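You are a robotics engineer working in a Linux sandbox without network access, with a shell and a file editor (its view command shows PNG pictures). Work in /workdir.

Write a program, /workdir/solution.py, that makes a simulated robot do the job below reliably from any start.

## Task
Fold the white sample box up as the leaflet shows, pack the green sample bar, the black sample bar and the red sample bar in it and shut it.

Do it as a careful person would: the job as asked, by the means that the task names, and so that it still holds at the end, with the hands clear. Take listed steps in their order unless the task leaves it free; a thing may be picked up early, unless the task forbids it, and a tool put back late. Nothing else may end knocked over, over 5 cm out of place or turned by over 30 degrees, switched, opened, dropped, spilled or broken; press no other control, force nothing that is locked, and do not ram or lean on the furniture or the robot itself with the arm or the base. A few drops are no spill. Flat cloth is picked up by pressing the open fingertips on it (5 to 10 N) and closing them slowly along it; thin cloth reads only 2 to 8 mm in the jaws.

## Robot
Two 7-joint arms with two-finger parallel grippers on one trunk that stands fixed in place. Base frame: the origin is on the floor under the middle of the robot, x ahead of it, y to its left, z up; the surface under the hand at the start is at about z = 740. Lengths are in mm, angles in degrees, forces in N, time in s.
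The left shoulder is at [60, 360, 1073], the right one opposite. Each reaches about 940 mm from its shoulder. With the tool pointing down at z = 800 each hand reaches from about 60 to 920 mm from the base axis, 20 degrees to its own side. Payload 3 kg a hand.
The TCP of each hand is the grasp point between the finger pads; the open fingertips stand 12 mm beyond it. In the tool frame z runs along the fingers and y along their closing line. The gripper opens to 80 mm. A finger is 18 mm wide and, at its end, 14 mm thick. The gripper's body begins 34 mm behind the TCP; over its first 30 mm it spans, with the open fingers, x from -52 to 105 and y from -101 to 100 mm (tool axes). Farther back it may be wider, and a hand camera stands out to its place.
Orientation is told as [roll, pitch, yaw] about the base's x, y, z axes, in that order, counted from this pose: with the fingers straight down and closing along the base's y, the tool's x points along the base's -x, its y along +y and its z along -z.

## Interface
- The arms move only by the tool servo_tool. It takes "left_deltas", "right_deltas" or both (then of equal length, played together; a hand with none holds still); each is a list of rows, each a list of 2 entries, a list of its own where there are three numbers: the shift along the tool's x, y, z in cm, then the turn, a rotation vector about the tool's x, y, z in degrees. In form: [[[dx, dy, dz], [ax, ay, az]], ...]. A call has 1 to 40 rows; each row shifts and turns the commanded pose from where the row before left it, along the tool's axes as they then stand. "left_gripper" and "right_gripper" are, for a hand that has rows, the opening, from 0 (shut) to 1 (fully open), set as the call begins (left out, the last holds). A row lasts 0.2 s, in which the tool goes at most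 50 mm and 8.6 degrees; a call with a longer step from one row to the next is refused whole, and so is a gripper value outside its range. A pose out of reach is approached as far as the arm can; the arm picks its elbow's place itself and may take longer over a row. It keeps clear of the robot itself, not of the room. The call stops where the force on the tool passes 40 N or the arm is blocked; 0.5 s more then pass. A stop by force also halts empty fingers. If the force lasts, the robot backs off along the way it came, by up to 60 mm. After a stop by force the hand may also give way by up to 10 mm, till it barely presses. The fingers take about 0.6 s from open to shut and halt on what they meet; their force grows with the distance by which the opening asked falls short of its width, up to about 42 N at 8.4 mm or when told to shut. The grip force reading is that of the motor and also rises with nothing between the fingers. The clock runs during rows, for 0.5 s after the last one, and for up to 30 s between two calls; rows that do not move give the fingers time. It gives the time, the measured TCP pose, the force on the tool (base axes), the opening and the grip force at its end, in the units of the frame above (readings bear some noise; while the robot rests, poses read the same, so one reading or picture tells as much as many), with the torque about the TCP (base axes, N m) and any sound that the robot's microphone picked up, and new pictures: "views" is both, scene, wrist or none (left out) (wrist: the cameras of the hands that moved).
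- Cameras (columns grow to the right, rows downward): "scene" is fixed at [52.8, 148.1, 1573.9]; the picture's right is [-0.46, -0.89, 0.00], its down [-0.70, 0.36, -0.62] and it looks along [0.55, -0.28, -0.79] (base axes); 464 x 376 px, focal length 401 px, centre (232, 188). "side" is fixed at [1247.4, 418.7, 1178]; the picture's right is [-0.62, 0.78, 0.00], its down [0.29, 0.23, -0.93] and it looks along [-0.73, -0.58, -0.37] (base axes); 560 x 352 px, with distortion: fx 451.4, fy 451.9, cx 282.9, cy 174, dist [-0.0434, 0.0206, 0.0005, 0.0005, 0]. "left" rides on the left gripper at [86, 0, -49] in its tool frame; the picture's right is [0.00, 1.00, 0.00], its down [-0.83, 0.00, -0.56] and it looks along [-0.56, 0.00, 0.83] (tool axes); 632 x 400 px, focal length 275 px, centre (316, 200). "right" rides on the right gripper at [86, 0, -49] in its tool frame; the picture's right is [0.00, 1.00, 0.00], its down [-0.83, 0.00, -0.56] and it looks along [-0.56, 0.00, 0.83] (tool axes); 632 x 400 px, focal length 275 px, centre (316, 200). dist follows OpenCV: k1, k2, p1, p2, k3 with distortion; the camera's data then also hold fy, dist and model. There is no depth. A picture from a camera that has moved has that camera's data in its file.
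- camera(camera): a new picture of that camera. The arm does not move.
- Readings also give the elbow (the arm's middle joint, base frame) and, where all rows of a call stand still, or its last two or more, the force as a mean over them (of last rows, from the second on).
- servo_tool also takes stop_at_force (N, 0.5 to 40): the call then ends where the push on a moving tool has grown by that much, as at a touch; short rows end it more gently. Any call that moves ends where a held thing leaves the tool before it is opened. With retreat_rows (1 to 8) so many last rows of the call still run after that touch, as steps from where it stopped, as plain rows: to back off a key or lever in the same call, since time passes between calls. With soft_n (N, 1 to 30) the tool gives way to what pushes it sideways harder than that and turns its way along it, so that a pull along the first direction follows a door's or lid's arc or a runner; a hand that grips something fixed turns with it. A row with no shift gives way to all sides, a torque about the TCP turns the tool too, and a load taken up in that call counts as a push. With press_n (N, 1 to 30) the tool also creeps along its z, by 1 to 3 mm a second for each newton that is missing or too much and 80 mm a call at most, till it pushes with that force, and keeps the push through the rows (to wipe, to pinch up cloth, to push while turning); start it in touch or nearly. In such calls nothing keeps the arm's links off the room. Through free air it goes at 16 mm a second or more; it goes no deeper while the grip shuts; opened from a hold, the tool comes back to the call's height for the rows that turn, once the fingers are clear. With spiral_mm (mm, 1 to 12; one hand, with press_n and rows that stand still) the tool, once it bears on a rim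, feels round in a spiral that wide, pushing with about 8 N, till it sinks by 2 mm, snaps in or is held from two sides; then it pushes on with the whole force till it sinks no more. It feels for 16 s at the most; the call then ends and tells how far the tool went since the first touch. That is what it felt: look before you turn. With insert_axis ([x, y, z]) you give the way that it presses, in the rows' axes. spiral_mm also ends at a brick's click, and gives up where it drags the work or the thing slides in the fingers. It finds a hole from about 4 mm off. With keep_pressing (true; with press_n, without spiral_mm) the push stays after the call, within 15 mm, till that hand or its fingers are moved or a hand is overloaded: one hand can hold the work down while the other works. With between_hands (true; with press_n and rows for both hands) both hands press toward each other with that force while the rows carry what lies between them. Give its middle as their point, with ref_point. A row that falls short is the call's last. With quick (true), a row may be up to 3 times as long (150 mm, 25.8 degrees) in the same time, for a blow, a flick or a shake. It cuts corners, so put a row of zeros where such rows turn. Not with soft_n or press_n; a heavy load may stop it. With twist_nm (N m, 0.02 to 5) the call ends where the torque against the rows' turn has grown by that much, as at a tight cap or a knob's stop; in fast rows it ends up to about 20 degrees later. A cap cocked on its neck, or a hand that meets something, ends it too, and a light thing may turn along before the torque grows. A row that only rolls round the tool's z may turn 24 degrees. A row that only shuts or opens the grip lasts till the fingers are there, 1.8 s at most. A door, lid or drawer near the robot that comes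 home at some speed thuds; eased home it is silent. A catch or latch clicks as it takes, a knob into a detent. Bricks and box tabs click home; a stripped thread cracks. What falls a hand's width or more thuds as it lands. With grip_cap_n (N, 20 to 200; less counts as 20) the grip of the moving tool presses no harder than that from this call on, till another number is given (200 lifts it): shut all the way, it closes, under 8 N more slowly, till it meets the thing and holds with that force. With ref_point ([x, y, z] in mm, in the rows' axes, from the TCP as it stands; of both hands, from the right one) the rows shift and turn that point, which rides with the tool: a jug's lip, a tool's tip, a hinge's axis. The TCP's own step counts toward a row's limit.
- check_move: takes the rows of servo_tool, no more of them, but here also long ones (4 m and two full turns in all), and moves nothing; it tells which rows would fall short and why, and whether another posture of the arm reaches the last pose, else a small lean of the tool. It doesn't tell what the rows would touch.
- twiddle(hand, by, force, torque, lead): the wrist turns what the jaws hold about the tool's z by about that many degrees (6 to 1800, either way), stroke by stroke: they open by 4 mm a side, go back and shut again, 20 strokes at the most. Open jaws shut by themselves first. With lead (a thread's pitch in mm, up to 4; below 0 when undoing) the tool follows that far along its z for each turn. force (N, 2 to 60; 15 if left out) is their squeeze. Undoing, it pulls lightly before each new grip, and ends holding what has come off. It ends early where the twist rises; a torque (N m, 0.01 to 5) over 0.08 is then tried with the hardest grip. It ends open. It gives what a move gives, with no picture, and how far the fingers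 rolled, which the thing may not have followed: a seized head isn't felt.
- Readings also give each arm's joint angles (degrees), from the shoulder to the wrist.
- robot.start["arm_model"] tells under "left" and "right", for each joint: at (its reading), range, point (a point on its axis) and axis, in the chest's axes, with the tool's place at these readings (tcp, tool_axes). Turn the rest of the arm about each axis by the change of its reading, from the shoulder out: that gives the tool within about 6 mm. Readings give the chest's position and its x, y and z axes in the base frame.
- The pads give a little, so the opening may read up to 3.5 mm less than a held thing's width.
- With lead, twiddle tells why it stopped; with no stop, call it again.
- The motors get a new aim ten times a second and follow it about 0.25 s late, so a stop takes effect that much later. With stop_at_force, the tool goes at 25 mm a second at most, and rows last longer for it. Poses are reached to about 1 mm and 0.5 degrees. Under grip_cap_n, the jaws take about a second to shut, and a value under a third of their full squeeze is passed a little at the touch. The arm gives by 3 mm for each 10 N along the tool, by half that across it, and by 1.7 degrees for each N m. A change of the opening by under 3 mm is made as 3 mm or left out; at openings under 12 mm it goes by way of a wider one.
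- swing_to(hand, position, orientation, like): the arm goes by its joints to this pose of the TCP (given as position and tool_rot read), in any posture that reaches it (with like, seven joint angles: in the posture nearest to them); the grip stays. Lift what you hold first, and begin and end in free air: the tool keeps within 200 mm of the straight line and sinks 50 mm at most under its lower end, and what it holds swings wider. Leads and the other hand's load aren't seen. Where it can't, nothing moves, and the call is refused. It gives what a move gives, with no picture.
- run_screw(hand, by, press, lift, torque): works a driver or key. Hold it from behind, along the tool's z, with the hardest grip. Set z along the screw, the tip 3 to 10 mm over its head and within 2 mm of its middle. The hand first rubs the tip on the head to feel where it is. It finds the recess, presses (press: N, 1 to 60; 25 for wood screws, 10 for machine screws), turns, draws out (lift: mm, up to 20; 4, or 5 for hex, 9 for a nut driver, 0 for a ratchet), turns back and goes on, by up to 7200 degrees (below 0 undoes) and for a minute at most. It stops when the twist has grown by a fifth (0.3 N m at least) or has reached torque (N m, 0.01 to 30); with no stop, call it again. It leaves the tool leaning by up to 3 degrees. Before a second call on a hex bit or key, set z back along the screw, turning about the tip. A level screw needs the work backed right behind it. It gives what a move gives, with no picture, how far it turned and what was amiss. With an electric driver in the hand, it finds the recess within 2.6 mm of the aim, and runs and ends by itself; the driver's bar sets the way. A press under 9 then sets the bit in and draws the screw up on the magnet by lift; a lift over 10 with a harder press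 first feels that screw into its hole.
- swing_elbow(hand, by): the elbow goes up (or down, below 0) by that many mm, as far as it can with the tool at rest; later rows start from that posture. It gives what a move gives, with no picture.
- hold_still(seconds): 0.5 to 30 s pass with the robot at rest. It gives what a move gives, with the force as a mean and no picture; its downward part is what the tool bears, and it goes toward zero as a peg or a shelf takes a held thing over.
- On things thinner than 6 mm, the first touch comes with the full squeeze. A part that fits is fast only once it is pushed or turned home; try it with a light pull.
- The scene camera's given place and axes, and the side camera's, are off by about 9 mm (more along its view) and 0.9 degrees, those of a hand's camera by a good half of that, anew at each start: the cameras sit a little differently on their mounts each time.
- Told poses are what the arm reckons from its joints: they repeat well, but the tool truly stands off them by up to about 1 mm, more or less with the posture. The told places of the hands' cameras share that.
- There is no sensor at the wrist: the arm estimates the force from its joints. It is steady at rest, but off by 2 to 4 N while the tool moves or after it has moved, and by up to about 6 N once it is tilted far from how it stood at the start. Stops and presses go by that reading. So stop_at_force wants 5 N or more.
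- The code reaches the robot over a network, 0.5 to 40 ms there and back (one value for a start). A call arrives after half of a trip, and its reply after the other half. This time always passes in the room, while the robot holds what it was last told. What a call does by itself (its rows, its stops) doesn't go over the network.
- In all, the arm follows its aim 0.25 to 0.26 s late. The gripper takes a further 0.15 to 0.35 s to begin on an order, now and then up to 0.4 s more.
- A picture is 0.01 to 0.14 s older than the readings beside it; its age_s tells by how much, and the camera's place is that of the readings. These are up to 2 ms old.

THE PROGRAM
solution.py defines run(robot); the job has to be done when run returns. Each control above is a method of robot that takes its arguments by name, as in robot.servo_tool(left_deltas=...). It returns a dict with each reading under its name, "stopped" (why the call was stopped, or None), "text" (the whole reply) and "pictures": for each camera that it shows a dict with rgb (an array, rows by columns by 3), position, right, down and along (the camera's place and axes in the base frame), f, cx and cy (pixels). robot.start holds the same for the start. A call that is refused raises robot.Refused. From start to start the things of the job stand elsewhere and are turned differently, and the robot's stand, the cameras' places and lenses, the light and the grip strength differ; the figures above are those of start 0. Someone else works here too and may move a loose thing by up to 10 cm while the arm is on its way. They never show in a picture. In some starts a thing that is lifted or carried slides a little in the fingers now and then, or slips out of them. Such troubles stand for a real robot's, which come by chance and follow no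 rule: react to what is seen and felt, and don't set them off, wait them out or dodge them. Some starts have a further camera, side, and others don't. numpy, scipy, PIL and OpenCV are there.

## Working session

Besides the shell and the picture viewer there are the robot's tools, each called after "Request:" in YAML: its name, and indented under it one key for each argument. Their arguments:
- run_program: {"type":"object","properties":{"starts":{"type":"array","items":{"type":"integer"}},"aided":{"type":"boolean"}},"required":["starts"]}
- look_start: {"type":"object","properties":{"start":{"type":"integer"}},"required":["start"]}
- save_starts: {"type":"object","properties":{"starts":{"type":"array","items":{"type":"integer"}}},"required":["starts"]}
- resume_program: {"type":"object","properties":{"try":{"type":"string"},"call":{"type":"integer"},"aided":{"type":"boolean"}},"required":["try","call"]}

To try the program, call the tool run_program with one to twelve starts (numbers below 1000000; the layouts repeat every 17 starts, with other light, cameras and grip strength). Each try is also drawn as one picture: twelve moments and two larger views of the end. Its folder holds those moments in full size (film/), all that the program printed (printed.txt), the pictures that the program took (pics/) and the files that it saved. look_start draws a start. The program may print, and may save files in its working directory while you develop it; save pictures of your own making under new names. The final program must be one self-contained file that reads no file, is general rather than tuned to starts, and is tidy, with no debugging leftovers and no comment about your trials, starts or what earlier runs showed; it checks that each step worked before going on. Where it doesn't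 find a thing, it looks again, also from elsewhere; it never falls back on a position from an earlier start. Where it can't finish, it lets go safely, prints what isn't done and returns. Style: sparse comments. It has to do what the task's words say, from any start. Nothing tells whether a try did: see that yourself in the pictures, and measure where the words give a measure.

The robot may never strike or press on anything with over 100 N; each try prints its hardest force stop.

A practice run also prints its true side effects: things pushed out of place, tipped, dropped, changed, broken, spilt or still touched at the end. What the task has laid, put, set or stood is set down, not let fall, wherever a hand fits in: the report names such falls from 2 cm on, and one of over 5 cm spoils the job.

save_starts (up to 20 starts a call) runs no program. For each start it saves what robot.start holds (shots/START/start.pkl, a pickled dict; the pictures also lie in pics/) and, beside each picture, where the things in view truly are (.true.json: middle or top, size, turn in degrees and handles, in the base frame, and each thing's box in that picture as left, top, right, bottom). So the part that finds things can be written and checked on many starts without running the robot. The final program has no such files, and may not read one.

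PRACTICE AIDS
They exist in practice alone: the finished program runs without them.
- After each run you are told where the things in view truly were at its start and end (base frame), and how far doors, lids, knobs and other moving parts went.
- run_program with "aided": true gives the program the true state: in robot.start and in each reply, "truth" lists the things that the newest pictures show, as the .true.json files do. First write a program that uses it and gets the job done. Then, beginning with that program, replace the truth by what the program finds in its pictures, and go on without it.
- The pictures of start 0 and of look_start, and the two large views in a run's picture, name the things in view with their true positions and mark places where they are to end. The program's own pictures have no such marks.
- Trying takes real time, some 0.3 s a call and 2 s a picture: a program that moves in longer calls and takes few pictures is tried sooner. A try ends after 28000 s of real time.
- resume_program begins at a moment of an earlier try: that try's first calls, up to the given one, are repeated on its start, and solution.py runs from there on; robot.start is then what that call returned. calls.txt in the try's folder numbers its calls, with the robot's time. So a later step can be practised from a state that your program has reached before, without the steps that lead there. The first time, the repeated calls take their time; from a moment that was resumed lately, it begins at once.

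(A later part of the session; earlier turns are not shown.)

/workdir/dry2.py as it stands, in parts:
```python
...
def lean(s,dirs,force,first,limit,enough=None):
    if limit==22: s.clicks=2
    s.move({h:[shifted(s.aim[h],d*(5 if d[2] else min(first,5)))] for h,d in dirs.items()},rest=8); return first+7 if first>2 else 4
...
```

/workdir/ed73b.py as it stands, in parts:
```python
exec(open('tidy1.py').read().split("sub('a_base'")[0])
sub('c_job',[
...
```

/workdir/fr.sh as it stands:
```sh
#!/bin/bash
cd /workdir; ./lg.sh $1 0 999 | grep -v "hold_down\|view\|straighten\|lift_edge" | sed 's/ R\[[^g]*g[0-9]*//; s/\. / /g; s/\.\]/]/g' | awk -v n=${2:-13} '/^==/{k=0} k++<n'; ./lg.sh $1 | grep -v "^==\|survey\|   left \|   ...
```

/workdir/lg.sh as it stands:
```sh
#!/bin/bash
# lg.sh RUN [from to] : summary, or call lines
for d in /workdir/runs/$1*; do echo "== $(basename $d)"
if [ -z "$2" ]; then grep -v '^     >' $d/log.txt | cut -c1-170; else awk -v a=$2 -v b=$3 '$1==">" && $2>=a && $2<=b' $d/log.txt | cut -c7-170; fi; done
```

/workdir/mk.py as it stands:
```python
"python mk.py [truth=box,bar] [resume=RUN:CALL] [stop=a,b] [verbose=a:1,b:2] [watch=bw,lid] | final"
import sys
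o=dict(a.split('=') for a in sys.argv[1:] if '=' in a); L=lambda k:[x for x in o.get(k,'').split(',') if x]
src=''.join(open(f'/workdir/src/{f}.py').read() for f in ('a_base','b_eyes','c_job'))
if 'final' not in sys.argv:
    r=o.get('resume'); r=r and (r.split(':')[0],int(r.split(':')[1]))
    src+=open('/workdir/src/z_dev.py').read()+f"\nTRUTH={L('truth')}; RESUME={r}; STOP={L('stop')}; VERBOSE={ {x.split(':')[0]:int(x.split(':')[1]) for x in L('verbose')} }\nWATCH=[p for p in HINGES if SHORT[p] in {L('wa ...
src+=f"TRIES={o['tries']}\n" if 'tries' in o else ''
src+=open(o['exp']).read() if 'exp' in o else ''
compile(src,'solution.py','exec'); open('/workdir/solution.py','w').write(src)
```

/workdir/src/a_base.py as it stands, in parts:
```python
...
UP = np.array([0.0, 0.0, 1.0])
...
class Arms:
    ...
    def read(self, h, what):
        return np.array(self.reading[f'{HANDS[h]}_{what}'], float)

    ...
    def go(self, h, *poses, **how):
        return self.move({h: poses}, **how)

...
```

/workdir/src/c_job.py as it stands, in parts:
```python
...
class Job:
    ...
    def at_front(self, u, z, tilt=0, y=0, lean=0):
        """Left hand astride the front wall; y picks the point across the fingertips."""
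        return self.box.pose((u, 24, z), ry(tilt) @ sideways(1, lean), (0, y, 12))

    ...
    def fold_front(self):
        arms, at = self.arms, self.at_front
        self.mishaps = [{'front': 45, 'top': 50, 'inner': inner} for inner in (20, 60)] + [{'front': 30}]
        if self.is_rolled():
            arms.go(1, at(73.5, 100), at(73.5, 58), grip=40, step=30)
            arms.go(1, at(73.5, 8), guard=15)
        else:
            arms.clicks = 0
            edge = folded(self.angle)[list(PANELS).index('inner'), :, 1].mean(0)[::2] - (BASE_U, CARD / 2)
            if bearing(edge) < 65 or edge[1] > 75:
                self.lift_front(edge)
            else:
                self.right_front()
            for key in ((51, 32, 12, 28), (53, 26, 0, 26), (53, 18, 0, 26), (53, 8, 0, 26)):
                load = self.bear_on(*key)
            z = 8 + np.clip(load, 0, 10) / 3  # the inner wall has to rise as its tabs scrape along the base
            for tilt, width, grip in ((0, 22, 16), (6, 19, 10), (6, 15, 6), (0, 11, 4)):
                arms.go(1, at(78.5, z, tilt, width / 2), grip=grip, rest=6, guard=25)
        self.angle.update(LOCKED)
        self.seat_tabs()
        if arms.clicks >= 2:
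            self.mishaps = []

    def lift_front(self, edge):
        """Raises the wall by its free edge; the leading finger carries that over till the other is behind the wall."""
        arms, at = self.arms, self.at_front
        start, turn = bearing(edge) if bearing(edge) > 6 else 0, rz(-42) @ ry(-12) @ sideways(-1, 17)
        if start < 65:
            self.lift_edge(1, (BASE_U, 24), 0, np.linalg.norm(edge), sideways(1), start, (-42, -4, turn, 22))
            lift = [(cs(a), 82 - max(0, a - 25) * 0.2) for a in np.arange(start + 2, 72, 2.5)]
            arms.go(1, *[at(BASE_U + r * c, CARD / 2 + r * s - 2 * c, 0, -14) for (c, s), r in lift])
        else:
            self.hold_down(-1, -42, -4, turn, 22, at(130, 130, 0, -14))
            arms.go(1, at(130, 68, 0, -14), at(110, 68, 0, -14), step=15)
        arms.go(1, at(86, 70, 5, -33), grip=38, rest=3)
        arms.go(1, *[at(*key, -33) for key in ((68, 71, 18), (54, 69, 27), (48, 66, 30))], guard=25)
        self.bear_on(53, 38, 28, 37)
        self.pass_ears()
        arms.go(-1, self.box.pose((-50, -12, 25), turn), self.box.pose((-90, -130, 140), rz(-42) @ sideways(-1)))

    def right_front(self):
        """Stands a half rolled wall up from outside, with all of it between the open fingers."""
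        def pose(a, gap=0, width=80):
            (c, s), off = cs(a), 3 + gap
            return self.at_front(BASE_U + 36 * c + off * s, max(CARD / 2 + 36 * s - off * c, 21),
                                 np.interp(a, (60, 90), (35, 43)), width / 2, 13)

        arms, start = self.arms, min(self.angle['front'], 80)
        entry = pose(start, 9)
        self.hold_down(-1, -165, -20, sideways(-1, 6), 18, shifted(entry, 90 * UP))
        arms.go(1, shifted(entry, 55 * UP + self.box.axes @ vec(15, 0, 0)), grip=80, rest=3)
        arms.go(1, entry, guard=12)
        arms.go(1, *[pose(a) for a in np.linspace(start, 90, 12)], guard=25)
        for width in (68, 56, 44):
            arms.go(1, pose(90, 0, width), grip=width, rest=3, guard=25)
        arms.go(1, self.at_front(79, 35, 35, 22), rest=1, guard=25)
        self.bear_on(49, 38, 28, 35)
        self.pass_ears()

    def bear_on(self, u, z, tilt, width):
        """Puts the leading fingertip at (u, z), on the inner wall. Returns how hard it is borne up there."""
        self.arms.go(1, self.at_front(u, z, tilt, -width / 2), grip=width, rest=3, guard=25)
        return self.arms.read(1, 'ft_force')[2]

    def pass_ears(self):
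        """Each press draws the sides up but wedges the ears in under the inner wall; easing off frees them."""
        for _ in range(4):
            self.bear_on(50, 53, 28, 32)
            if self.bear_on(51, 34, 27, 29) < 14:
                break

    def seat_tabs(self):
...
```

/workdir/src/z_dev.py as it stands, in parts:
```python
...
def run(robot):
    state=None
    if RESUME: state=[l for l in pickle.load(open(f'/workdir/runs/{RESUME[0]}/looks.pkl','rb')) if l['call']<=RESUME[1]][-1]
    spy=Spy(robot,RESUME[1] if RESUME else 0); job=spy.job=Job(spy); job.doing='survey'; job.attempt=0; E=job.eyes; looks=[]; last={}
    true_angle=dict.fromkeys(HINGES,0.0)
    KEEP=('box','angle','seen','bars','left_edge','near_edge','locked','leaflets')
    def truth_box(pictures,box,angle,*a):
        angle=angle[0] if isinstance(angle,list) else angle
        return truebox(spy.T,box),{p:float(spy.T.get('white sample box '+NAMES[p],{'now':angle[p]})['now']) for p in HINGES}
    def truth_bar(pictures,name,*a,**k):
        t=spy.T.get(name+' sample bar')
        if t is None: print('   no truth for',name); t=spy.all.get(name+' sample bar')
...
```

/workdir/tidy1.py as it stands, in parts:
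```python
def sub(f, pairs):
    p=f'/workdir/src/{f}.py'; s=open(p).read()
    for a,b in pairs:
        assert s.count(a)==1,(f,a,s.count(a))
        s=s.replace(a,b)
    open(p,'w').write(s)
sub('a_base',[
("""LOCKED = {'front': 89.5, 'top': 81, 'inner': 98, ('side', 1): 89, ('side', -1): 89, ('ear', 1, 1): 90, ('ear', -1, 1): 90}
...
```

```bash
cd /workdir && ./fr.sh 088 22
```

```text
== 088_start50
 221 lift_front L[122 24 68] F[1 1 0] g0 fw=53 wt=36 iw=5 s+=81 fe+=84 s-=80 fe-=81 box[-1 -0]
 225 lift_front L[117 24 67] F[1 1 1] g38 fw=66 wt=40 iw=6 s+=80 fe+=84 s-=79 fe-=83 box[-1 -0]
 229 lift_front L[76 24 50] F[4 0 2] g38 fw=92 wt=44 iw=8 s+=80 fe+=102 s-=79 fe-=100 box[-1 -0]
 233 lift_front L[71 24 40] F[-1 3 7] g37 fw=91 wt=69 iw=18 s+=85 fe+=98 s-=85 fe-=98 box[-1 -0]
 237 let_go L[71 24 42] F[2 0 2] g80 fw=91 wt=55 iw=15 s+=84 fe+=97 s-=84 fe-=97 box[-1 -0]
 241 let_go L[95 24 81] F[0 1 0] g80 fw=54 wt=36 iw=9 s+=81 fe+=84 s-=80 fe-=81 box[-1 -0]
 245 let_go L[ 95 24 102] F[1 1 0] g80 fw=54 wt=36 iw=9 s+=81 fe+=84 s-=80 fe-=81 box[-1 -0]
 249 let_go L[ 95 24 102] F[1 1 0] g80 fw=54 wt=36 iw=9 s+=81 fe+=84 s-=80 fe-=81 box[-1 -0]
 253 let_go L[ 95 24 102] F[0 1 0] g80 fw=54 wt=36 iw=9 s+=81 fe+=84 s-=80 fe-=81 box[-1 -0]
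 264 let_go L[ 52 134 380] F[-0 -1 -0] g80 fw=53 wt=36 iw=9 s+=81 fe+=84 s-=80 fe-=81 box[-0 -1]
260 536s the front wall 1 (426,54,1) iw=9  cpu26
NOT DONE rolling over the front wall it did not work after several tries
```

```bash
cd /workdir && ./lg.sh 088 | grep -A3 "!"; cat jl.sh; ./jl.sh 088_start50 221 233 L; ./jl.sh 087_start53 179 231 L | cut -c1-120;  ./jl.sh 085_start50 217 253 L | cut -c1-120
```

```text
   ! 230 stopped in row 3 (left hand): the force on the tool changed by as much
rolling over the front wall: stopped in row 3 (left hand): the force on the tool changed by as much as was asked; the commanded pose now lies on the row's line, as far al
260 536s the front wall 1 (426,54,1) iw=9  cpu26
NOT DONE rolling over the front wall it did not work after several tries
#!/bin/bash
# jl.sh RUNDIR a b : calls with joints
python - "$@" <<'P'
import sys
d,a,b=sys.argv[1],int(sys.argv[2]),int(sys.argv[3]); hand=sys.argv[4] if len(sys.argv)>4 else 'LR'
J={}
for l in open(f'/workdir/runs/{d}/joints.txt'):
    n,w,q=eval(l); J[n]=q
for l in open(f'/workdir/runs/{d}/log.txt'):
    t=l.split()
    if t and t[0]=='>' and a<=int(t[1])<=b:
        s=' '.join(t[1:]); head,rest=s.split(' L[',1); L,R=rest.split(' R[',1)
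        print(head,*[f'{k}[{x} q{[round(v) for v in q]}'.replace('.','').replace(',','').replace('[ ','[') for k,x,q in zip('LR',(L,R),J[int(t[1])]) if k in hand])
P
221 lift_front L[122 24 68] F[1 1 0] g0 q[30 26 -1 124 1 30 -60]
225 lift_front L[117 24 67] F[1 1 1] g38 q[28 27 1 121 4 36 -63]
229 lift_front L[76 24 50] F[4 0 2] g38 q[23 35 5 109 13 64 -70]
233 lift_front L[71 24 40] F[-1 3 7] g37 q[23 36 5 110 12 61 -70]
179 lift_front L[118 27 69] F[1 2 2] g0 q[35 41 -1 97 1 42 -56]
183 lift_front L[120 26 67] F[1 3 3] g38 q[32 44 1 92 3 49 -58]
187 lift_front L[77 25 51] F[2 1 5] g38 q[26 54 7 74 10 78 -62]
191 lift_front L[71 24 35] F[0 1 15] g38 q[27 54 7 78 10 74 -62]
195 pass_ears L[65 25 45] F[1 1 -1] g34 q[27 51 7 81 10 73 -62]
199 pass_ears L[66 24 34] F[0 3 16] g30 q[27 52 7 81 10 71 -62]
203 pass_ears L[65 24 45] F[0 1 3] g33 q[26 51 7 81 10 72 -62]
207 pass_ears L[66 24 33] F[-1 -0 13] g30 q[27 52 7 81 10 70 -62]
211 lift_front L[65 24 31] F[-2 -0 11] g30 q[27 52 7 81 9 70 -62]
215 fold_front L[66 24 32] F[-1 -1 9] g28 q[32 44 3 97 7 50 -59]
219 fold_front L[67 24 29] F[-3 -0 10] g25 q[38 40 -1 106 2 34 -54]
223 fold_front L[68 24 21] F[-2 1 11] g26 q[38 41 -1 106 2 33 -54]
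227 fold_front L[68 24 11] F[-0 -1 7] g26 q[37 42 -1 105 2 32 -54]
231 fold_front L[69 24 9] F[-0 0 4] g23 q[37 43 -1 105 2 33 -54]
217 lift_front L[117 24 72] F[4 3 2] g0 q[29 34 -3 110 2 36 -65]
221 lift_front L[120 23 71] F[3 1 4] g38 q[27 36 -1 105 4 44 -67]
225 lift_front L[78 22 53] F[3 1 6] g38 q[23 46 2 89 11 73 -72]
229 lift_front L[76 23 53] F[1 2 6] g38 q[23 45 2 90 11 73 -72]
233 fold_front L[73 23 50] F[4 1 9] g38 q[23 44 2 92 11 70 -71]
237 fold_front L[69 23 46] F[2 3 15] g34 q[25 39 1 102 10 58 -70]
241 fold_front L[68 23 43] F[-0 3 19] g29 q[28 35 0 111 7 43 -68]
245 fold_front L[65 23 30] F[-1 -0 5] g26 q[32 34 -3 119 4 28 -64]
249 fold_front L[66 23 20] F[1 -1 2] g26 q[32 35 -3 118 4 27 -64]
253 fold_front L[67 23 10] F[0 0 4] g26 q[32 36 -3 118 4 26 -64]
```

```bash
cd /workdir; python - <<'E'
exec(open('tidy1.py').read().split("sub('a_base'")[0])
sub('c_job',[("""        arms.go(1, at(86, 70, 5, -33), grip=38, rest=3)
        arms.go(1, *[at(*key, -33) for key in ((68, 71, 18), (54, 69, 27), (48, 66, 30))], guard=25)
        self.bear_on(53, 38, 28, 37)
""","""        arms.go(1, at(86, 70, 5, -37), grip=46, rest=3)
        arms.go(1, *[at(*key, -37) for key in ((68, 71, 18), (54, 69, 27), (42, 68, 33))], guard=25)
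"""),
("""        arms.go(1, self.at_front(79, 35, 35, 22), rest=1, guard=25)
        self.bear_on(49, 38, 28, 35)
""",""),
("((51, 32, 12, 28), (53, 26, 0, 26),","((50, 32, 12, 30), (53, 26, 0, 26),"),
("""        for _ in range(4):
            self.bear_on(50, 53, 28, 32)
            if self.bear_on(51, 34, 27, 29) < 14:
                break
""","""        self.bear_on(43, 60, 35, 44)
        for u, force in ((51, 15), (48, 15), (48, 17), (48, 20), (48, 23)):
            self.bear_on(u, 55, 28, 37)
            if self.arms.lean({1: -UP}, force, 13, 23) is None:
                break
""")])
E
python mk.py resume=080_start50:207 stop=creasing verbose=front:4 watch=fw,wt,iw,fe+,fe-,s+,s- tries=1
```

```text
(no output)
```

Request:
resume_program:
  try: "080_start50"
  call: 207
  aided: true

```text
start 50: the program ran to its end; ended at 583 s after 146 calls; force stops 0; side effects: none; picture: runs/089_start50/film.png
truly, at the start (base frame, mm): white sample box middle [564.0, -153.0, 741.0], turned 74.0 degrees; green sample bar middle [813.0, 100.0, 749.0], turned -174.0 degrees; white sample box inside top [562.0, -153.0, 743.0], turned 74.0 degrees; black sample bar middle [791.0, -93.0, 749.0], turned -171.0 degrees; red sample bar middle [770.0, -251.0, 749.0], turned -24.0 degrees; sample box leaflet middle [617.0, -417.0, 873.0], turned 179.0 degrees; white sample box right back ear middle [502.0, -13.0, 741.0], turned to 0.0 degrees (shut 90.0, open 0.0); white sample box right lid wing middle [406.0, 4.0, 741.0], turned to 0.0 degrees (shut 90.0, open 0.0); white sample box right side middle [596.0, -40.0, 741.0], turned to 0.0 degrees (shut 90.0, open 0.0); white sample box left side middle [532.0, -267.0, 741.0], turned to 0.0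 degrees (shut 90.0, open 0.0); white sample box left back ear middle [438.0, -240.0, 741.0], turned to 0.0 degrees (shut 90.0, open 0.0); white sample box back wall middle [469.0, -127.0, 741.0], turned to -0.0 degrees (shut 90.0, open 0.0); white sample box lid middle [380.0, -101.0, 741.0], turned to 0.0 degrees (shut 90.0, open 0.0); white sample box left front ear middle [628.0, -294.0, 741.0], turned to -0.0 degrees (shut 90.0, open 0.0); white sample box left lid wing middle [348.0, -205.0, 741.0], turned to 0.0 degrees (shut 90.0, open 0.0); white sample box lid flap middle [294.0, -77.0, 741.0], turned to 0.0 degrees (shut 90.0, open 0.0)
truly, at the end (base frame, mm): white sample box middle [426.0, 54.0, 742.0], turned 91.0 degrees; green sample bar middle [813.0, 100.0, 749.0], turned -174.0 degrees; white sample box inside top [425.0, 54.0, 743.0], turned 91.0 degrees; black sample bar middle [791.0, -93.0, 749.0], turned -171.0 degrees; red sample bar middle [770.0, -251.0, 749.0], turned -24.0 degrees; white sample box right side middle [425.0, 151.0, 763.0], turned to 88.7 degrees (shut 90.0, open 0.0); white sample box left side middle [428.0, -43.0, 763.0], turned to 88.7 degrees (shut 90.0, open 0.0); white sample box left back ear middle [349.0, -20.0, 763.0], turned to 78.8 degrees (shut 90.0, open 0.0); white sample box right back ear middle [348.0, 126.0, 763.0], turned to 80.2 degrees (shut 90.0, open 0.0); white sample box wall top middle [500.0, 54.0, 785.0], turned to 80.9 degrees (shut 90.0, open 0.0); white sample box inner wall middle [496.0, 54.0, 764.0], turned to 98.0 degrees (shut 90.0, open 0.0); white sample box back wall middle [328.0, 52.0, 741.0], turned to -0.0 degrees (shut 90.0, open 0.0); white sample box left lid wing middle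 [234.0, -57.0, 742.0], turned to 0.1 degrees (shut 90.0, open 0.0); white sample box right lid wing middle [231.0, 160.0, 742.0], turned to 0.0 degrees (shut 90.0, open 0.0); white sample box front wall middle [503.0, 54.0, 763.0], turned to 89.4 degrees (shut 90.0, open 0.0); white sample box lid middle [235.0, 51.0, 742.0], turned to 0.1 degrees (shut 90.0, open 0.0)
truly, parts that move: white sample box right back ear turns from 90 (shut) to 0 (open) degrees: 0 at the start, 0 to 80.3 on the way, 80.2 at the end; white sample box right lid wing turns from 90 (shut) to 0 (open) degrees: 0 at the start, 0 to 0.1 on the way, 0 at the end; white sample box right side turns from 90 (shut) to 0 (open) degrees: 0 at the start, 0 to 92 on the way, 88.7 at the end; white sample box left side turns from 90 (shut) to 0 (open) degrees: 0 at the start, 0 to 91.6 on the way, 88.7 at the end; white sample box left back ear turns from 90 (shut) to 0 (open) degrees: 0 at the start, 0 to 78.9 on the way, 78.8 at the end; white sample box back wall turns from 90 (shut) to 0 (open) degrees: -0 at the start, -0.3 to 0.1 on the way, -0 at the end; white sample box lid turns from 90 (shut) to 0 (open) degrees: 0 at the start, 0 to 0.1 on the way, 0.1 at the end; white sample box left front ear turns from 90 (shut) to 0 (open) degrees: -0 at the start, -0 to 105.3 on the way, 89.5 at the end
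NOT DONE rolling over the front wall dev stop
```

```bash
cd /workdir && ./fr.sh 089 28
```

```text
== 089_start50
 221 lift_front L[122 24 68] F[0 1 0] g0 fw=53 wt=36 iw=5 s+=81 fe+=84 s-=80 fe-=81 box[-1 -0]
 225 lift_front L[122 24 66] F[ 0 -1 0] g46 fw=66 wt=40 iw=6 s+=80 fe+=84 s-=79 fe-=83 box[-1 -0]
 229 lift_front L[73 24 48] F[3 2 2] g46 fw=92 wt=46 iw=10 s+=80 fe+=103 s-=79 fe-=102 box[-1 -0]
 233 pass_ears L[60 24 48] F[1 1 3] g43 fw=92 wt=56 iw=11 s+=80 fe+=105 s-=80 fe-=105 box[-1 -0]
 237 pass_ears L[66 23 47] F[-1 2 5] g37 fw=86 wt=65 iw=13 s+=81 fe+=99 s-=81 fe-=99 box[-1 -0]
 241 pass_ears L[65 24 35] F[-0 0 8] g37 fw=83 wt=87 iw=16 s+=89 fe+=98 s-=89 fe-=98 box[-1 -0]
 245 pass_ears L[66 24 32] F[-0 -0 7] g37 fw=83 wt=92 iw=16 s+=91 fe+=97 s-=91 fe-=96 box[-1 -0]
 249 pass_ears L[66 23 31] F[ 0 2 10] g38 fw=83 wt=92 iw=18 s+=92 fe+=96 s-=91 fe-=95 box[-1 -0]
 253 pass_ears L[66 24 29] F[-1 2 12] g38 fw=84 wt=91 iw=24 s+=92 fe+=96 s-=92 fe-=94 box[-1 -0]
 257 lift_front L[66 24 28] F[ 0 -0 11] g38 fw=84 wt=90 iw=27 s+=92 fe+=95 s-=91 fe-=89 box[-1 -0]
 261 fold_front L[65 24 31] F[3 0 7] g30 fw=85 wt=87 iw=36 s+=92 fe+=94 s-=90 fe-=89 box[-1 -0]
 265 fold_front L[65 24 27] F[ 1 -1 2] g25 fw=90 wt=94 iw=44 s+=90 fe+=91 s-=90 fe-=91 box[-2 -0]
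 269 fold_front L[66 24 27] F[-1 -0 3] g25 fw=89 wt=96 iw=44 s+=90 fe+=90 s-=90 fe-=90 box[-1 -0]
 273 fold_front L[67 23 21] F[-1 -0 7] g25 fw=89 wt=98 iw=50 s+=90 fe+=90 s-=90 fe-=90 box[ 0 -0]
 277 fold_front L[68 23 11] F[2 0 6] g25 fw=89 wt=98 iw=58 s+=90 fe+=90 s-=90 fe-=90 box[ 1 -0]
 281 fold_front L[68 23 11] F[ 1 -0 3] g20 fw=90 wt=84 iw=78 s+=89 fe+=90 s-=89 fe-=90 box[ 0 -0]
 285 fold_front L[69 24 11] F[-0 1 1] g14 fw=89 wt=74 iw=98 s+=88 fe+=90 s-=88 fe-=90 box[-2 1]
 289 fold_front L[71 23 11] F[-0 1 0] g12 fw=89 wt=71 iw=102 s+=88 fe+=90 s-=88 fe-=90 box[-1 -0]
 293 fold_front L[74 23 11] F[-1 0 4] g9 fw=90 wt=72 iw=108 s+=88 fe+=90 s-=88 fe-=90 box[ 0 -0]
 297 seat_tabs L[74 23 11] F[-1 1 4] g9 fw=90 wt=72 iw=108 s+=88 fe+=90 s-=88 fe-=90 box[ 0 -0]
 301 seat_tabs L[74 23 11] F[-2 0 4] g9 fw=90 wt=73 iw=108 s+=88 fe+=90 s-=88 fe-=90 box[ 0 -0]
 305 seat_tabs L[73 23 11] F[-1 -1 2] g9 fw=90 wt=73 iw=107 s+=88 fe+=90 s-=88 fe-=90 box[-1 -0]
 309 seat_tabs L[73 23 11] F[-1 -0 3] g9 fw=90 wt=73 iw=107 s+=88 fe+=90 s-=88 fe-=90 box[-1 -0]
 313 seat_tabs L[75 23 11] F[-1 6 20] g11 fw=91 wt=80 iw=101 s+=89 fe+=90 s-=89 fe-=90 box[ 0 -0] heard: click, click
 317 seat_tabs L[75 23 11] F[-1 5 20] g11 fw=91 wt=80 iw=101 s+=89 fe+=90 s-=89 fe-=90 box[ 0 -0]
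 321 seat_tabs L[75 23 11] F[-1 6 19] g12 fw=91 wt=80 iw=101 s+=89 fe+=90 s-=89 fe-=90 box[ 0 -0]
 325 seat_tabs L[75 23 10] F[-1 6 21] g12 fw=91 wt=80 iw=101 s+=89 fe+=90 s-=89 fe-=90 box[ 0 -0]
349 575s the front wall 1 (426,54,1) fw=89 wt=81 iw=98 s+=89 fe+=90 s-=89 fe-=90  
NOT DONE rolling over the front wall dev stop
```

```bash
cd /workdir && sed -n '169,173p' runs/080_start50/calls.txt | cut -c1-200; grep -n "RESUME" src/z_dev.py | cut -c1-120; grep -h "front wall [0-9]" runs/0[45][0-9]_*/log.txt /dev/null | grep "iw=[4-7][0-9]" | head; grep -l "front wall [0-9].*iw=[4-7][0-9]" runs/*/log.txt
```

```text
169 399.9 s servo_tool
170 399.9 s camera
171 399.9 s camera
172 432.2 s servo_tool
173 436.7 s servo_tool
63:    if RESUME: state=[l for l in pickle.load(open(f'/workdir/runs/{RESUME[0]}/looks.pkl','rb')) if l['call']<=RESUME[
64:    spy=Spy(robot,RESUME[1] if RESUME else 0); job=spy.job=Job(spy); job.doing='survey'; job.attempt=0; E=job.eyes; l
123:    try: RESUME and max(VERBOSE.values(),default=0)>2 and (robot.camera(camera='side'),CAMS.append('side'),setattr(s
190 435s the front wall 1 (505,-96,-1) fw=41 wt=51 iw=60 s+=82 s-=82 ERR wt+22 iw+40 fe++19 fe-+6 cpu11
185 456s the front wall 1 (510,60,0) fw=41 wt=45 iw=63 lf=3 s-=76 ERR wt+30 iw-28 cpu70
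208 430s the front wall 1 (508,57,0) fw=51 wt=47 iw=62 s-=79 ERR wt+36 iw-34 cpu75
runs/043_start3/log.txt
runs/054_start8/log.txt
runs/057_start8/log.txt
runs/063_start4/log.txt
runs/080_start50/log.txt
```

```bash
cd /workdir && python - <<'E'
s=open('mk.py').read()
s=s.replace("r=o.get('resume'); r=r and (r.split(':')[0],int(r.split(':')[1]))","r=[(x.split(':')[0],int(x.split(':')[1])) for x in L('resume')]").replace("RESUME={r}","RESUMES={r}")
open('mk.py','w').write(s)
s=open('src/z_dev.py').read()
s=s.replace("    state=None\n","    state=None\n    RESUME=min(RESUMES,key=lambda r:abs(float([l for l in open(f'/workdir/runs/{r[0]}/calls.txt') if l.split()[0]==str(r[1])][0].split()[1])-robot.start['time']),default=None)\n",1)
open('src/z_dev.py','w').write(s)
E
python mk.py resume=075_start53:133,080_start50:171,063_start4:208,080_start50:239 stop=creasing verbose=front:4 watch=fw,wt,iw,fe+,fe-,s+,s- tries=2
```

```text
(no output)
```

Request:
resume_program:
  try: "075_start53"
  call: 133
  aided: true

```text
start 53: the program ran to its end; ended at 447 s after 226 calls; force stops 0; side effects: none; picture: runs/090_start53/film.png
truly, at the start (base frame, mm): white sample box middle [540.0, -101.0, 741.0], turned 83.0 degrees; green sample bar middle [797.0, -16.0, 749.0], turned 24.0 degrees; white sample box inside top [539.0, -101.0, 743.0], turned 83.0 degrees; black sample bar middle [808.0, -171.0, 749.0], turned 154.0 degrees; red sample bar middle [790.0, -282.0, 749.0], turned 138.0 degrees; sample box leaflet middle [523.0, -491.0, 873.0], turned 172.0 degrees; white sample box right back ear middle [457.0, 27.0, 741.0], turned to 0.0 degrees (shut 90.0, open 0.0); white sample box left front ear middle [626.0, -230.0, 741.0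], turned to -0.0 degrees (shut 90.0, open 0.0); white sample box right side middle [554.0, 16.0, 741.0], turned to 0.0 degrees (shut 90.0, open 0.0); white sample box left side middle [527.0, -218.0, 741.0], turned to 0.0 degrees (shut 90.0, open 0.0); white sample box right lid wing middle [360.0, 29.0, 741.0], turned to 0.0 degrees (shut 90.0, open 0.0); white sample box back wall middle [443.0, -90.0, 741.0], turned to -0.0 degrees (shut 90.0, open 0.0); white sample box right front ear middle [654.0, 4.0, 741.0], turned to -0.0 degrees (shut 90.0, open 0.0); white sample box left back ear middle [430.0, -207.0, 741.0], turned to 0.0 degrees (shut 90.0, open 0.0); white sample box lid middle [350.0, -79.0, 741.0], turned to 0.0 degrees (shut 90.0, open 0.0); white sample box front wall middle [638.0, -113.0, 741.0], turned to -0.0 degrees (shut 90.0, open 0.0)
truly, at the end (base frame, mm): white sample box middle [507.0, -44.0, 742.0], turned 91.0 degrees; green sample bar middle [797.0, -16.0, 749.0], turned 24.0 degrees; white sample box inside top [505.0, -44.0, 743.0], turned 91.0 degrees; black sample bar middle [808.0, -171.0, 749.0], turned 154.0 degrees; red sample bar middle [790.0, -282.0, 749.0], turned 138.0 degrees; white sample box left back ear middle [430.0, -118.0, 763.0], turned to 78.6 degrees (shut 90.0, open 0.0); white sample box left side middle [509.0, -141.0, 763.0], turned to 88.7 degrees (shut 90.0, open 0.0); white sample box right side middle [505.0, 53.0, 763.0], turned to 88.7 degrees (shut 90.0, open 0.0); white sample box right back ear middle [427.0, 28.0, 763.0], turned to 77.1 degrees (shut 90.0, open 0.0); white sample box wall top middle [581.0, -43.0, 785.0], turned to 79.9 degrees (shut 90.0, open 0.0); white sample box back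 wall middle [409.0, -46.0, 742.0], turned to -0.0 degrees (shut 90.0, open 0.0); white sample box left lid wing middle [315.0, -155.0, 742.0], turned to 0.0 degrees (shut 90.0, open 0.0); white sample box inner wall middle [577.0, -43.0, 765.0], turned to 99.0 degrees (shut 90.0, open 0.0); white sample box right lid wing middle [311.0, 61.0, 742.0], turned to 0.0 degrees (shut 90.0, open 0.0); white sample box front wall middle [584.0, -43.0, 763.0], turned to 89.4 degrees (shut 90.0, open 0.0); white sample box lid middle [316.0, -47.0, 741.0], turned to 0.0 degrees (shut 90.0, open 0.0)
truly, parts that move: white sample box right back ear turns from 90 (shut) to 0 (open) degrees: 0 at the start, 0 to 77.3 on the way, 77.1 at the end; white sample box left front ear turns from 90 (shut) to 0 (open) degrees: -0 at the start, -0 to 108.7 on the way, 89.5 at the end; white sample box right side turns from 90 (shut) to 0 (open) degrees: 0 at the start, 0 to 91.7 on the way, 88.7 at the end; white sample box left side turns from 90 (shut) to 0 (open) degrees: 0 at the start, 0 to 90.9 on the way, 88.7 at the end; white sample box right lid wing turns from 90 (shut) to 0 (open) degrees: 0 at the start, 0 to 0 on the way, 0 at the end; white sample box back wall turns from 90 (shut) to 0 (open) degrees: -0 at the start, -0.5 to -0 on the way, -0 at the end; white sample box right front ear turns from 90 (shut) to 0 (open) degrees: -0 at the start, -0 to 111.7 on the way, 89.5 at the end; white sample box left back ear turns from 90 (shut) to 0 (open) degrees: 0 at the start, 0 to 78.8 on the way, 78.6 at the end
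NOT DONE rolling over the front wall dev stop
```

Request:
resume_program:
  try: "063_start4"
  call: 208
  aided: true

```text
start 4: the program ran to its end; ended at 675 s after 16 calls; force stops 2, the hardest at 51 N; side effects: none; picture: runs/091_start4/film.png
truly, at the start (base frame, mm): white sample box middle [609.0, -185.0, 741.0], turned 126.0 degrees; green sample bar middle [834.0, -71.0, 749.0], turned -156.0 degrees; white sample box inside top [608.0, -186.0, 743.0], turned 126.0 degrees; black sample bar middle [893.0, -207.0, 749.0], turned 179.0 degrees; red sample bar middle [830.0, -381.0, 749.0], turned 98.0 degrees; white sample box lid flap middle [382.0, -348.0, 741.0], turned to 0.0 degrees (shut 90.0, open 0.0); white sample box left lid wing middle [515.0, -386.0, 741.0], turned to 0.0 degrees (shut 90.0, open 0.0); white sample box lid middle [454.0, -296.0, 741.0], turned to 0.0 degrees (shut 90.0, open 0.0); white sample box right front ear middle [622.0, -30.0, 741.0], turned to -0.0 degrees (shut 90.0, open 0.0); white sample box right side middle [540.0, -89.0, 741.0], turned to 0.0 degrees (shut 90.0, open 0.0); sample box leaflet middle [623.0, -567.0, 873.0], turned -176.0 degrees; white sample box left back ear middle [599.0, -337.0, 741.0], turned to 0.0 degrees (shut 90.0, open 0.0); white sample box right back ear middle [461.0, -146.0, 741.0], turned to 0.0 degrees (shut 90.0, open 0.0); white sample box back wall middle [529.0, -242.0, 741.0], turned to -0.0 degrees (shut 90.0, open 0.0); white sample box right lid wing middle [388.0, -210.0, 741.0], turned to 0.0 degrees (shut 90.0, open 0.0); white sample box front wall middle [689.0, -127.0, 741.0], turned to -0.0 degrees (shut 90.0, open 0.0)
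truly, at the end (base frame, mm): white sample box middle [450.0, 116.0, 61.0], turned -95.0 degrees; green sample bar middle [834.0, -71.0, 749.0], turned -156.0 degrees; white sample box inside top [448.0, 116.0, 59.0], turned -95.0 degrees; black sample bar middle [893.0, -207.0, 749.0], turned 179.0 degrees; red sample bar middle [830.0, -381.0, 749.0], turned 98.0 degrees; sample box leaflet middle [623.0, -567.0, 873.0], turned -176.0 degrees
truly, parts that move: white sample box lid flap turns from 90 (shut) to 0 (open) degrees: 0 at the start, 0 to 2.6 on the way, 2.6 at the end; white sample box left lid wing turns from 90 (shut) to 0 (open) degrees: 0 at the start, 0 to 0.2 on the way, 0.2 at the end; white sample box lid turns from 90 (shut) to 0 (open) degrees: 0 at the start, -0.5 to 2.9 on the way, 2.9 at the end; white sample box right front ear turns from 90 (shut) to 0 (open) degrees: -0 at the start, -0 to 159.6 on the way, 93.7 at the end; white sample box right side turns from 90 (shut) to 0 (open) degrees: 0 at the start, -0.6 to 132.5 on the way, 77.2 at the end; white sample box left back ear turns from 90 (shut) to 0 (open) degrees: 0 at the start, 0 to 140.6 on the way, 80.2 at the end; white sample box right back ear turns from 90 (shut) to 0 (open) degrees: 0 at the start, 0 to 142.4 on the way, 81.9 at the end; white sample box back wall turns from 90 (shut) to 0 (open) degrees: -0 at the start, -0.9 to 3.1 on the way, 3.1 at the end
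NOT DONE survey the box is lost from sight
```

Request:
resume_program:
  try: "080_start50"
  call: 239
  aided: true

```text
start 50: the program ran to its end; ended at 803 s after 323 calls; force stops 1, the hardest at 49 N; side effects: carton lid is still touched; picture: runs/092_start50/film.png
truly, at the start (base frame, mm): white sample box middle [564.0, -153.0, 741.0], turned 74.0 degrees; green sample bar middle [813.0, 100.0, 749.0], turned -174.0 degrees; white sample box inside top [562.0, -153.0, 743.0], turned 74.0 degrees; black sample bar middle [791.0, -93.0, 749.0], turned -171.0 degrees; red sample bar middle [770.0, -251.0, 749.0], turned -24.0 degrees; sample box leaflet middle [617.0, -417.0, 873.0], turned 179.0 degrees; white sample box right back ear middle [502.0, -13.0, 741.0], turned to 0.0 degrees (shut 90.0, open 0.0); white sample box right lid wing middle [406.0, 4.0, 741.0], turned to 0.0 degrees (shut 90.0, open 0.0); white sample box right side middle [596.0, -40.0, 741.0], turned to 0.0 degrees (shut 90.0, open 0.0); white sample box left side middle [532.0, -267.0, 741.0], turned to 0.0 degrees (shut 90.0, open 0.0); white sample box left back ear middle [438.0, -240.0, 741.0], turned to 0.0 degrees (shut 90.0, open 0.0); white sample box back wall middle [469.0, -127.0, 741.0], turned to -0.0 degrees (shut 90.0, open 0.0); white sample box lid middle [380.0, -101.0, 741.0], turned to 0.0 degrees (shut 90.0, open 0.0); white sample box left front ear middle [628.0, -294.0, 741.0], turned to -0.0 degrees (shut 90.0, open 0.0); white sample box left lid wing middle [348.0, -205.0, 741.0], turned to 0.0 degrees (shut 90.0, open 0.0); white sample box lid flap middle [294.0, -77.0, 741.0], turned to 0.0 degrees (shut 90.0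, open 0.0)
truly, at the end (base frame, mm): white sample box middle [412.0, 58.0, 742.0], turned 88.0 degrees; green sample bar middle [813.0, 100.0, 749.0], turned -174.0 degrees; white sample box inside top [411.0, 58.0, 743.0], turned 88.0 degrees; black sample bar middle [791.0, -93.0, 749.0], turned -171.0 degrees; red sample bar middle [770.0, -251.0, 749.0], turned -24.0 degrees; white sample box inner wall middle [493.0, 55.0, 789.0], turned to 67.8 degrees (shut 90.0, open 0.0); white sample box right front ear middle [491.0, 129.0, 767.0], turned to 83.8 degrees (shut 90.0, open 0.0); white sample box right side middle [415.0, 158.0, 763.0], turned to 80.6 degrees (shut 90.0, open 0.0); white sample box left side middle [409.0, -42.0, 763.0], turned to 81.1 degrees (shut 90.0, open 0.0); white sample box wall top middle [514.0, 55.0, 780.0], turned to 42.2 degrees (shut 90.0, open 0.0); white sample box right back ear middle [337.0, 136.0, 767.0], turned to 80.3 degrees (shut 90.0, open 0.0); white sample box left back ear middle [332.0, -16.0, 766.0], turned to 78.8 degrees (shut 90.0, open 0.0); white sample box front wall middle [502.0, 55.0, 759.0], turned to 54.0 degrees (shut 90.0, open 0.0); white sample box back wall middle [314.0, 61.0, 742.0], turned to -0.0 degrees (shut 90.0, open 0.0)
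truly, parts that move: white sample box right back ear turns from 90 (shut) to 0 (open) degrees: 0 at the start, 0 to 80.3 on the way, 80.3 at the end; white sample box right lid wing turns from 90 (shut) to 0 (open) degrees: 0 at the start, 0 to 0.1 on the way, 0.1 at the end; white sample box right side turns from 90 (shut) to 0 (open) degrees: 0 at the start, 0 to 88.2 on the way, 80.6 at the end; white sample box left side turns from 90 (shut) to 0 (open) degrees: 0 at the start, 0 to 88.2 on the way, 81.1 at the end; white sample box left back ear turns from 90 (shut) to 0 (open) degrees: 0 at the start, 0 to 78.9 on the way, 78.8 at the end; white sample box back wall turns from 90 (shut) to 0 (open) degrees: -0 at the start, -7.2 to 1.7 on the way, -0 at the end; white sample box lid turns from 90 (shut) to 0 (open) degrees: 0 at the start, -0.1 to 6 on the way, 0 at the end; white sample box left front ear turns from 90 (shut) to 0 (open) degrees: -0 at the start, -0 to 93.3 on the way, 81 at the end
NOT DONE rolling over the front wall it did not work after several tries
```

```bash
cd /workdir && ./fr.sh 090 24; ./fr.sh 091 26; ./fr.sh 092 24
```

```text
== 090_start53
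 187 lift_front L[118 26 69] F[2 2 2] g0 fw=31 wt=58 iw=12 s+=72 fe+=80 s-=76 fe-=79 box[-2 1]
 191 lift_front L[124 25 67] F[2 2 2] g45 fw=40 wt=68 iw=11 s+=72 fe+=80 s-=76 fe-=79 box[-2 1]
 195 lift_front L[74 25 49] F[0 2 5] g46 fw=80 wt=63 iw=8 s+=72 fe+=98 s-=75 fe-=95 box[-2 1]
 199 pass_ears L[62 25 48] F[1 4 4] g43 fw=91 wt=57 iw=6 s+=74 fe+=112 s-=76 fe-=109 box[-2 1]
 203 pass_ears L[69 24 48] F[0 2 8] g38 fw=82 wt=68 iw=9 s+=75 fe+=104 s-=77 fe-=100 box[-2 1]
 207 pass_ears L[68 24 36] F[-1 1 12] g38 fw=79 wt=91 iw=11 s+=88 fe+=111 s-=88 fe-=102 box[-2 1]
 211 pass_ears L[69 24 35] F[-1 2 12] g38 fw=78 wt=95 iw=11 s+=91 fe+=110 s-=91 fe-=101 box[-2 1]
 215 pass_ears L[69 24 34] F[-3 4 17] g39 fw=78 wt=95 iw=11 s+=91 fe+=110 s-=91 fe-=101 box[-2 1]
 219 pass_ears L[69 24 34] F[-3 4 21] g40 fw=78 wt=94 iw=12 s+=92 fe+=110 s-=91 fe-=101 box[-2 1]
 223 pass_ears L[65 25 46] F[2 1 2] g38 fw=80 wt=78 iw=7 s+=82 fe+=96 s-=84 fe-=90 box[-2 1]
 227 pass_ears L[66 25 36] F[-2 2 7] g38 fw=76 wt=94 iw=11 s+=90 fe+=94 s-=90 fe-=89 box[-2 1]
 231 pass_ears L[66 25 35] F[-3 3 12] g39 fw=76 wt=95 iw=11 s+=90 fe+=94 s-=90 fe-=89 box[-2 1]
 235 pass_ears L[66 25 34] F[-4 4 14] g39 fw=76 wt=94 iw=13 s+=90 fe+=94 s-=90 fe-=89 box[-2 1]
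 239 pass_ears L[66 25 46] F[ 0 -1 3] g38 fw=80 wt=80 iw=5 s+=84 fe+=91 s-=85 fe-=88 box[-2 1]
 243 pass_ears L[66 25 35] F[-1 2 6] g38 fw=77 wt=94 iw=10 s+=90 fe+=89 s-=90 fe-=89 box[-2 1]
 247 pass_ears L[66 25 35] F[-1 2 8] g38 fw=77 wt=95 iw=11 s+=90 fe+=89 s-=90 fe-=89 box[-2 1]
 251 pass_ears L[67 24 34] F[-3 3 15] g39 fw=77 wt=93 iw=15 s+=90 fe+=89 s-=90 fe-=89 box[-2 1]
 255 pass_ears L[67 25 32] F[-4 4 15] g39 fw=77 wt=88 iw=23 s+=90 fe+=89 s-=90 fe-=89 box[-2 1]
 259 lift_front L[66 25 30] F[-5 5 14] g39 fw=78 wt=84 iw=33 s+=90 fe+=89 s-=90 fe-=89 box[-2 1]
 263 fold_front L[67 24 32] F[-1 -0 7] g31 fw=81 wt=75 iw=50 s+=90 fe+=89 s-=90 fe-=89 box[ 1 -0]
 267 fold_front L[68 24 28] F[-2 -0 4] g27 fw=87 wt=85 iw=53 s+=89 fe+=89 s-=89 fe-=89 box[ 2 -0]
 271 fold_front L[68 25 20] F[-2 -1 2] g27 fw=88 wt=89 iw=58 s+=89 fe+=89 s-=89 fe-=89 box[ 3 -0]
 275 fold_front L[67 24 20] F[-1 -0 4] g27 fw=88 wt=89 iw=58 s+=89 fe+=90 s-=89 fe-=90 box[ 2 -0]
355 438s the front wall 1 (507,-44,1) fw=89 wt=80 iw=99 s+=89 fe+=90 s-=89 fe-=90  
NOT DONE rolling over the front wall dev stop
== 091_start4
 224 let_go L[129 209 380] F[-1 0 -1] g80
== 092_start50
 251 right_front L[90 23 99] F[-0 0 -1] g80 fw=54 wt=27 iw=44 fe+=84 fe-=81 box[ 0 -0]
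 255 right_front L[75 23 44] F[ 1 -1 0] g80 fw=54 wt=27 iw=44 s+=80 fe+=84 fe-=81 box[ 0 -0]
 259 right_front L[51 24 65] F[3 1 0] g80 fw=86 wt=27 iw=44 s+=79 fe+=89 fe-=89 box[ 0 -0]
 263 right_front L[54 23 61] F[ 3 -1 -0] g68 fw=88 wt=27 iw=44 s+=79 fe+=90 fe-=91 box[ 0 -0]
 267 right_front L[59 23 57] F[4 2 1] g56 fw=86 wt=27 iw=44 s+=79 fe+=89 fe-=89 box[ 0 -0]
 271 right_front L[63 23 53] F[2 2 0] g45 fw=88 wt=27 iw=44 s+=79 fe+=90 fe-=90 box[ 0 -0]
 275 pass_ears L[61 23 48] F[2 1 0] g44 fw=87 wt=36 iw=44 s+=79 fe+=90 fe-=91 box[ 0 -0]
 279 pass_ears L[67 22 48] F[1 0 1] g37 fw=82 wt=39 iw=50 s+=79 fe+=88 fe-=87 box[ 0 -0]
 283 pass_ears L[66 23 37] F[-4 2 10] g38 fw=84 wt=33 iw=74 s+=81 fe+=88 fe-=88 box[ 0 -0]
 287 pass_ears L[66 23 35] F[-3 1 8] g37 fw=84 wt=36 iw=76 s+=82 fe+=88 fe-=88 box[ 0 -0]
 291 pass_ears L[66 23 30] F[-2 1 5] g37 fw=85 wt=44 iw=76 s+=84 fe+=89 fe-=89 box[ 0 -0]
 295 pass_ears L[66 23 27] F[-1 1 4] g37 fw=85 wt=50 iw=76 s+=85 fe+=89 fe-=89 box[ 0 -0]
 299 fold_front L[65 23 30] F[2 2 5] g30 fw=86 wt=55 iw=74 s+=85 fe+=89 fe-=89 box[ 0 -0]
 303 fold_front L[66 23 27] F[0 2 4] g25 fw=89 wt=58 iw=85 s+=86 fe+=91 fe-=91 box[ 0 -0]
 307 fold_front L[66 23 20] F[ 1 -0 5] g25 fw=90 wt=65 iw=86 s+=87 fe+=92 fe-=92 box[ 0 -0]
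 311 fold_front L[66 23 9] F[1 1 4] g25 fw=89 wt=67 iw=90 s+=87 fe+=91 fe-=91 box[ 0 -0]
 315 fold_front L[69 24 9] F[6 1 1] g16 fw=90 wt=67 iw=102 s+=88 fe+=91 fe-=91 box[0 1]
 319 fold_front L[71 24 10] F[ 5 -0 -0] g12 fw=90 wt=68 iw=109 s+=88 fe+=90 fe-=90 box[-1 1]
 323 fold_front L[72 24 9] F[ 3 2 -2] g10 fw=90 wt=68 iw=112 s+=88 fe+=90 fe-=90 box[-1 1]
 327 fold_front L[73 24 9] F[-0 3 0] g9 fw=90 wt=68 iw=112 s+=88 fe+=90 fe-=90 box[0 1]
 331 seat_tabs L[73 24 9] F[-0 3 0] g9 fw=90 wt=68 iw=112 s+=88 fe+=90 fe-=90 box[0 1]
 335 seat_tabs L[73 23 9] F[0 0 1] g9 fw=90 wt=68 iw=112 s+=88 fe+=90 s-=88 fe-=90 box[ 0 -0]
 340 seat_tabs L[73 23 9] F[-1 0 0] g9 fw=90 wt=68 iw=112 s+=88 fe+=90 s-=88 fe-=90 box[ 0 -0]
398 664s the front wall 1 (413,56,-1) fw=54 wt=42 iw=66  cpu33
558 780s the front wall 2 (412,58,-2)  ERR fe-+9 cpu32
NOT DONE rolling over the front wall it did not work after several tries
```

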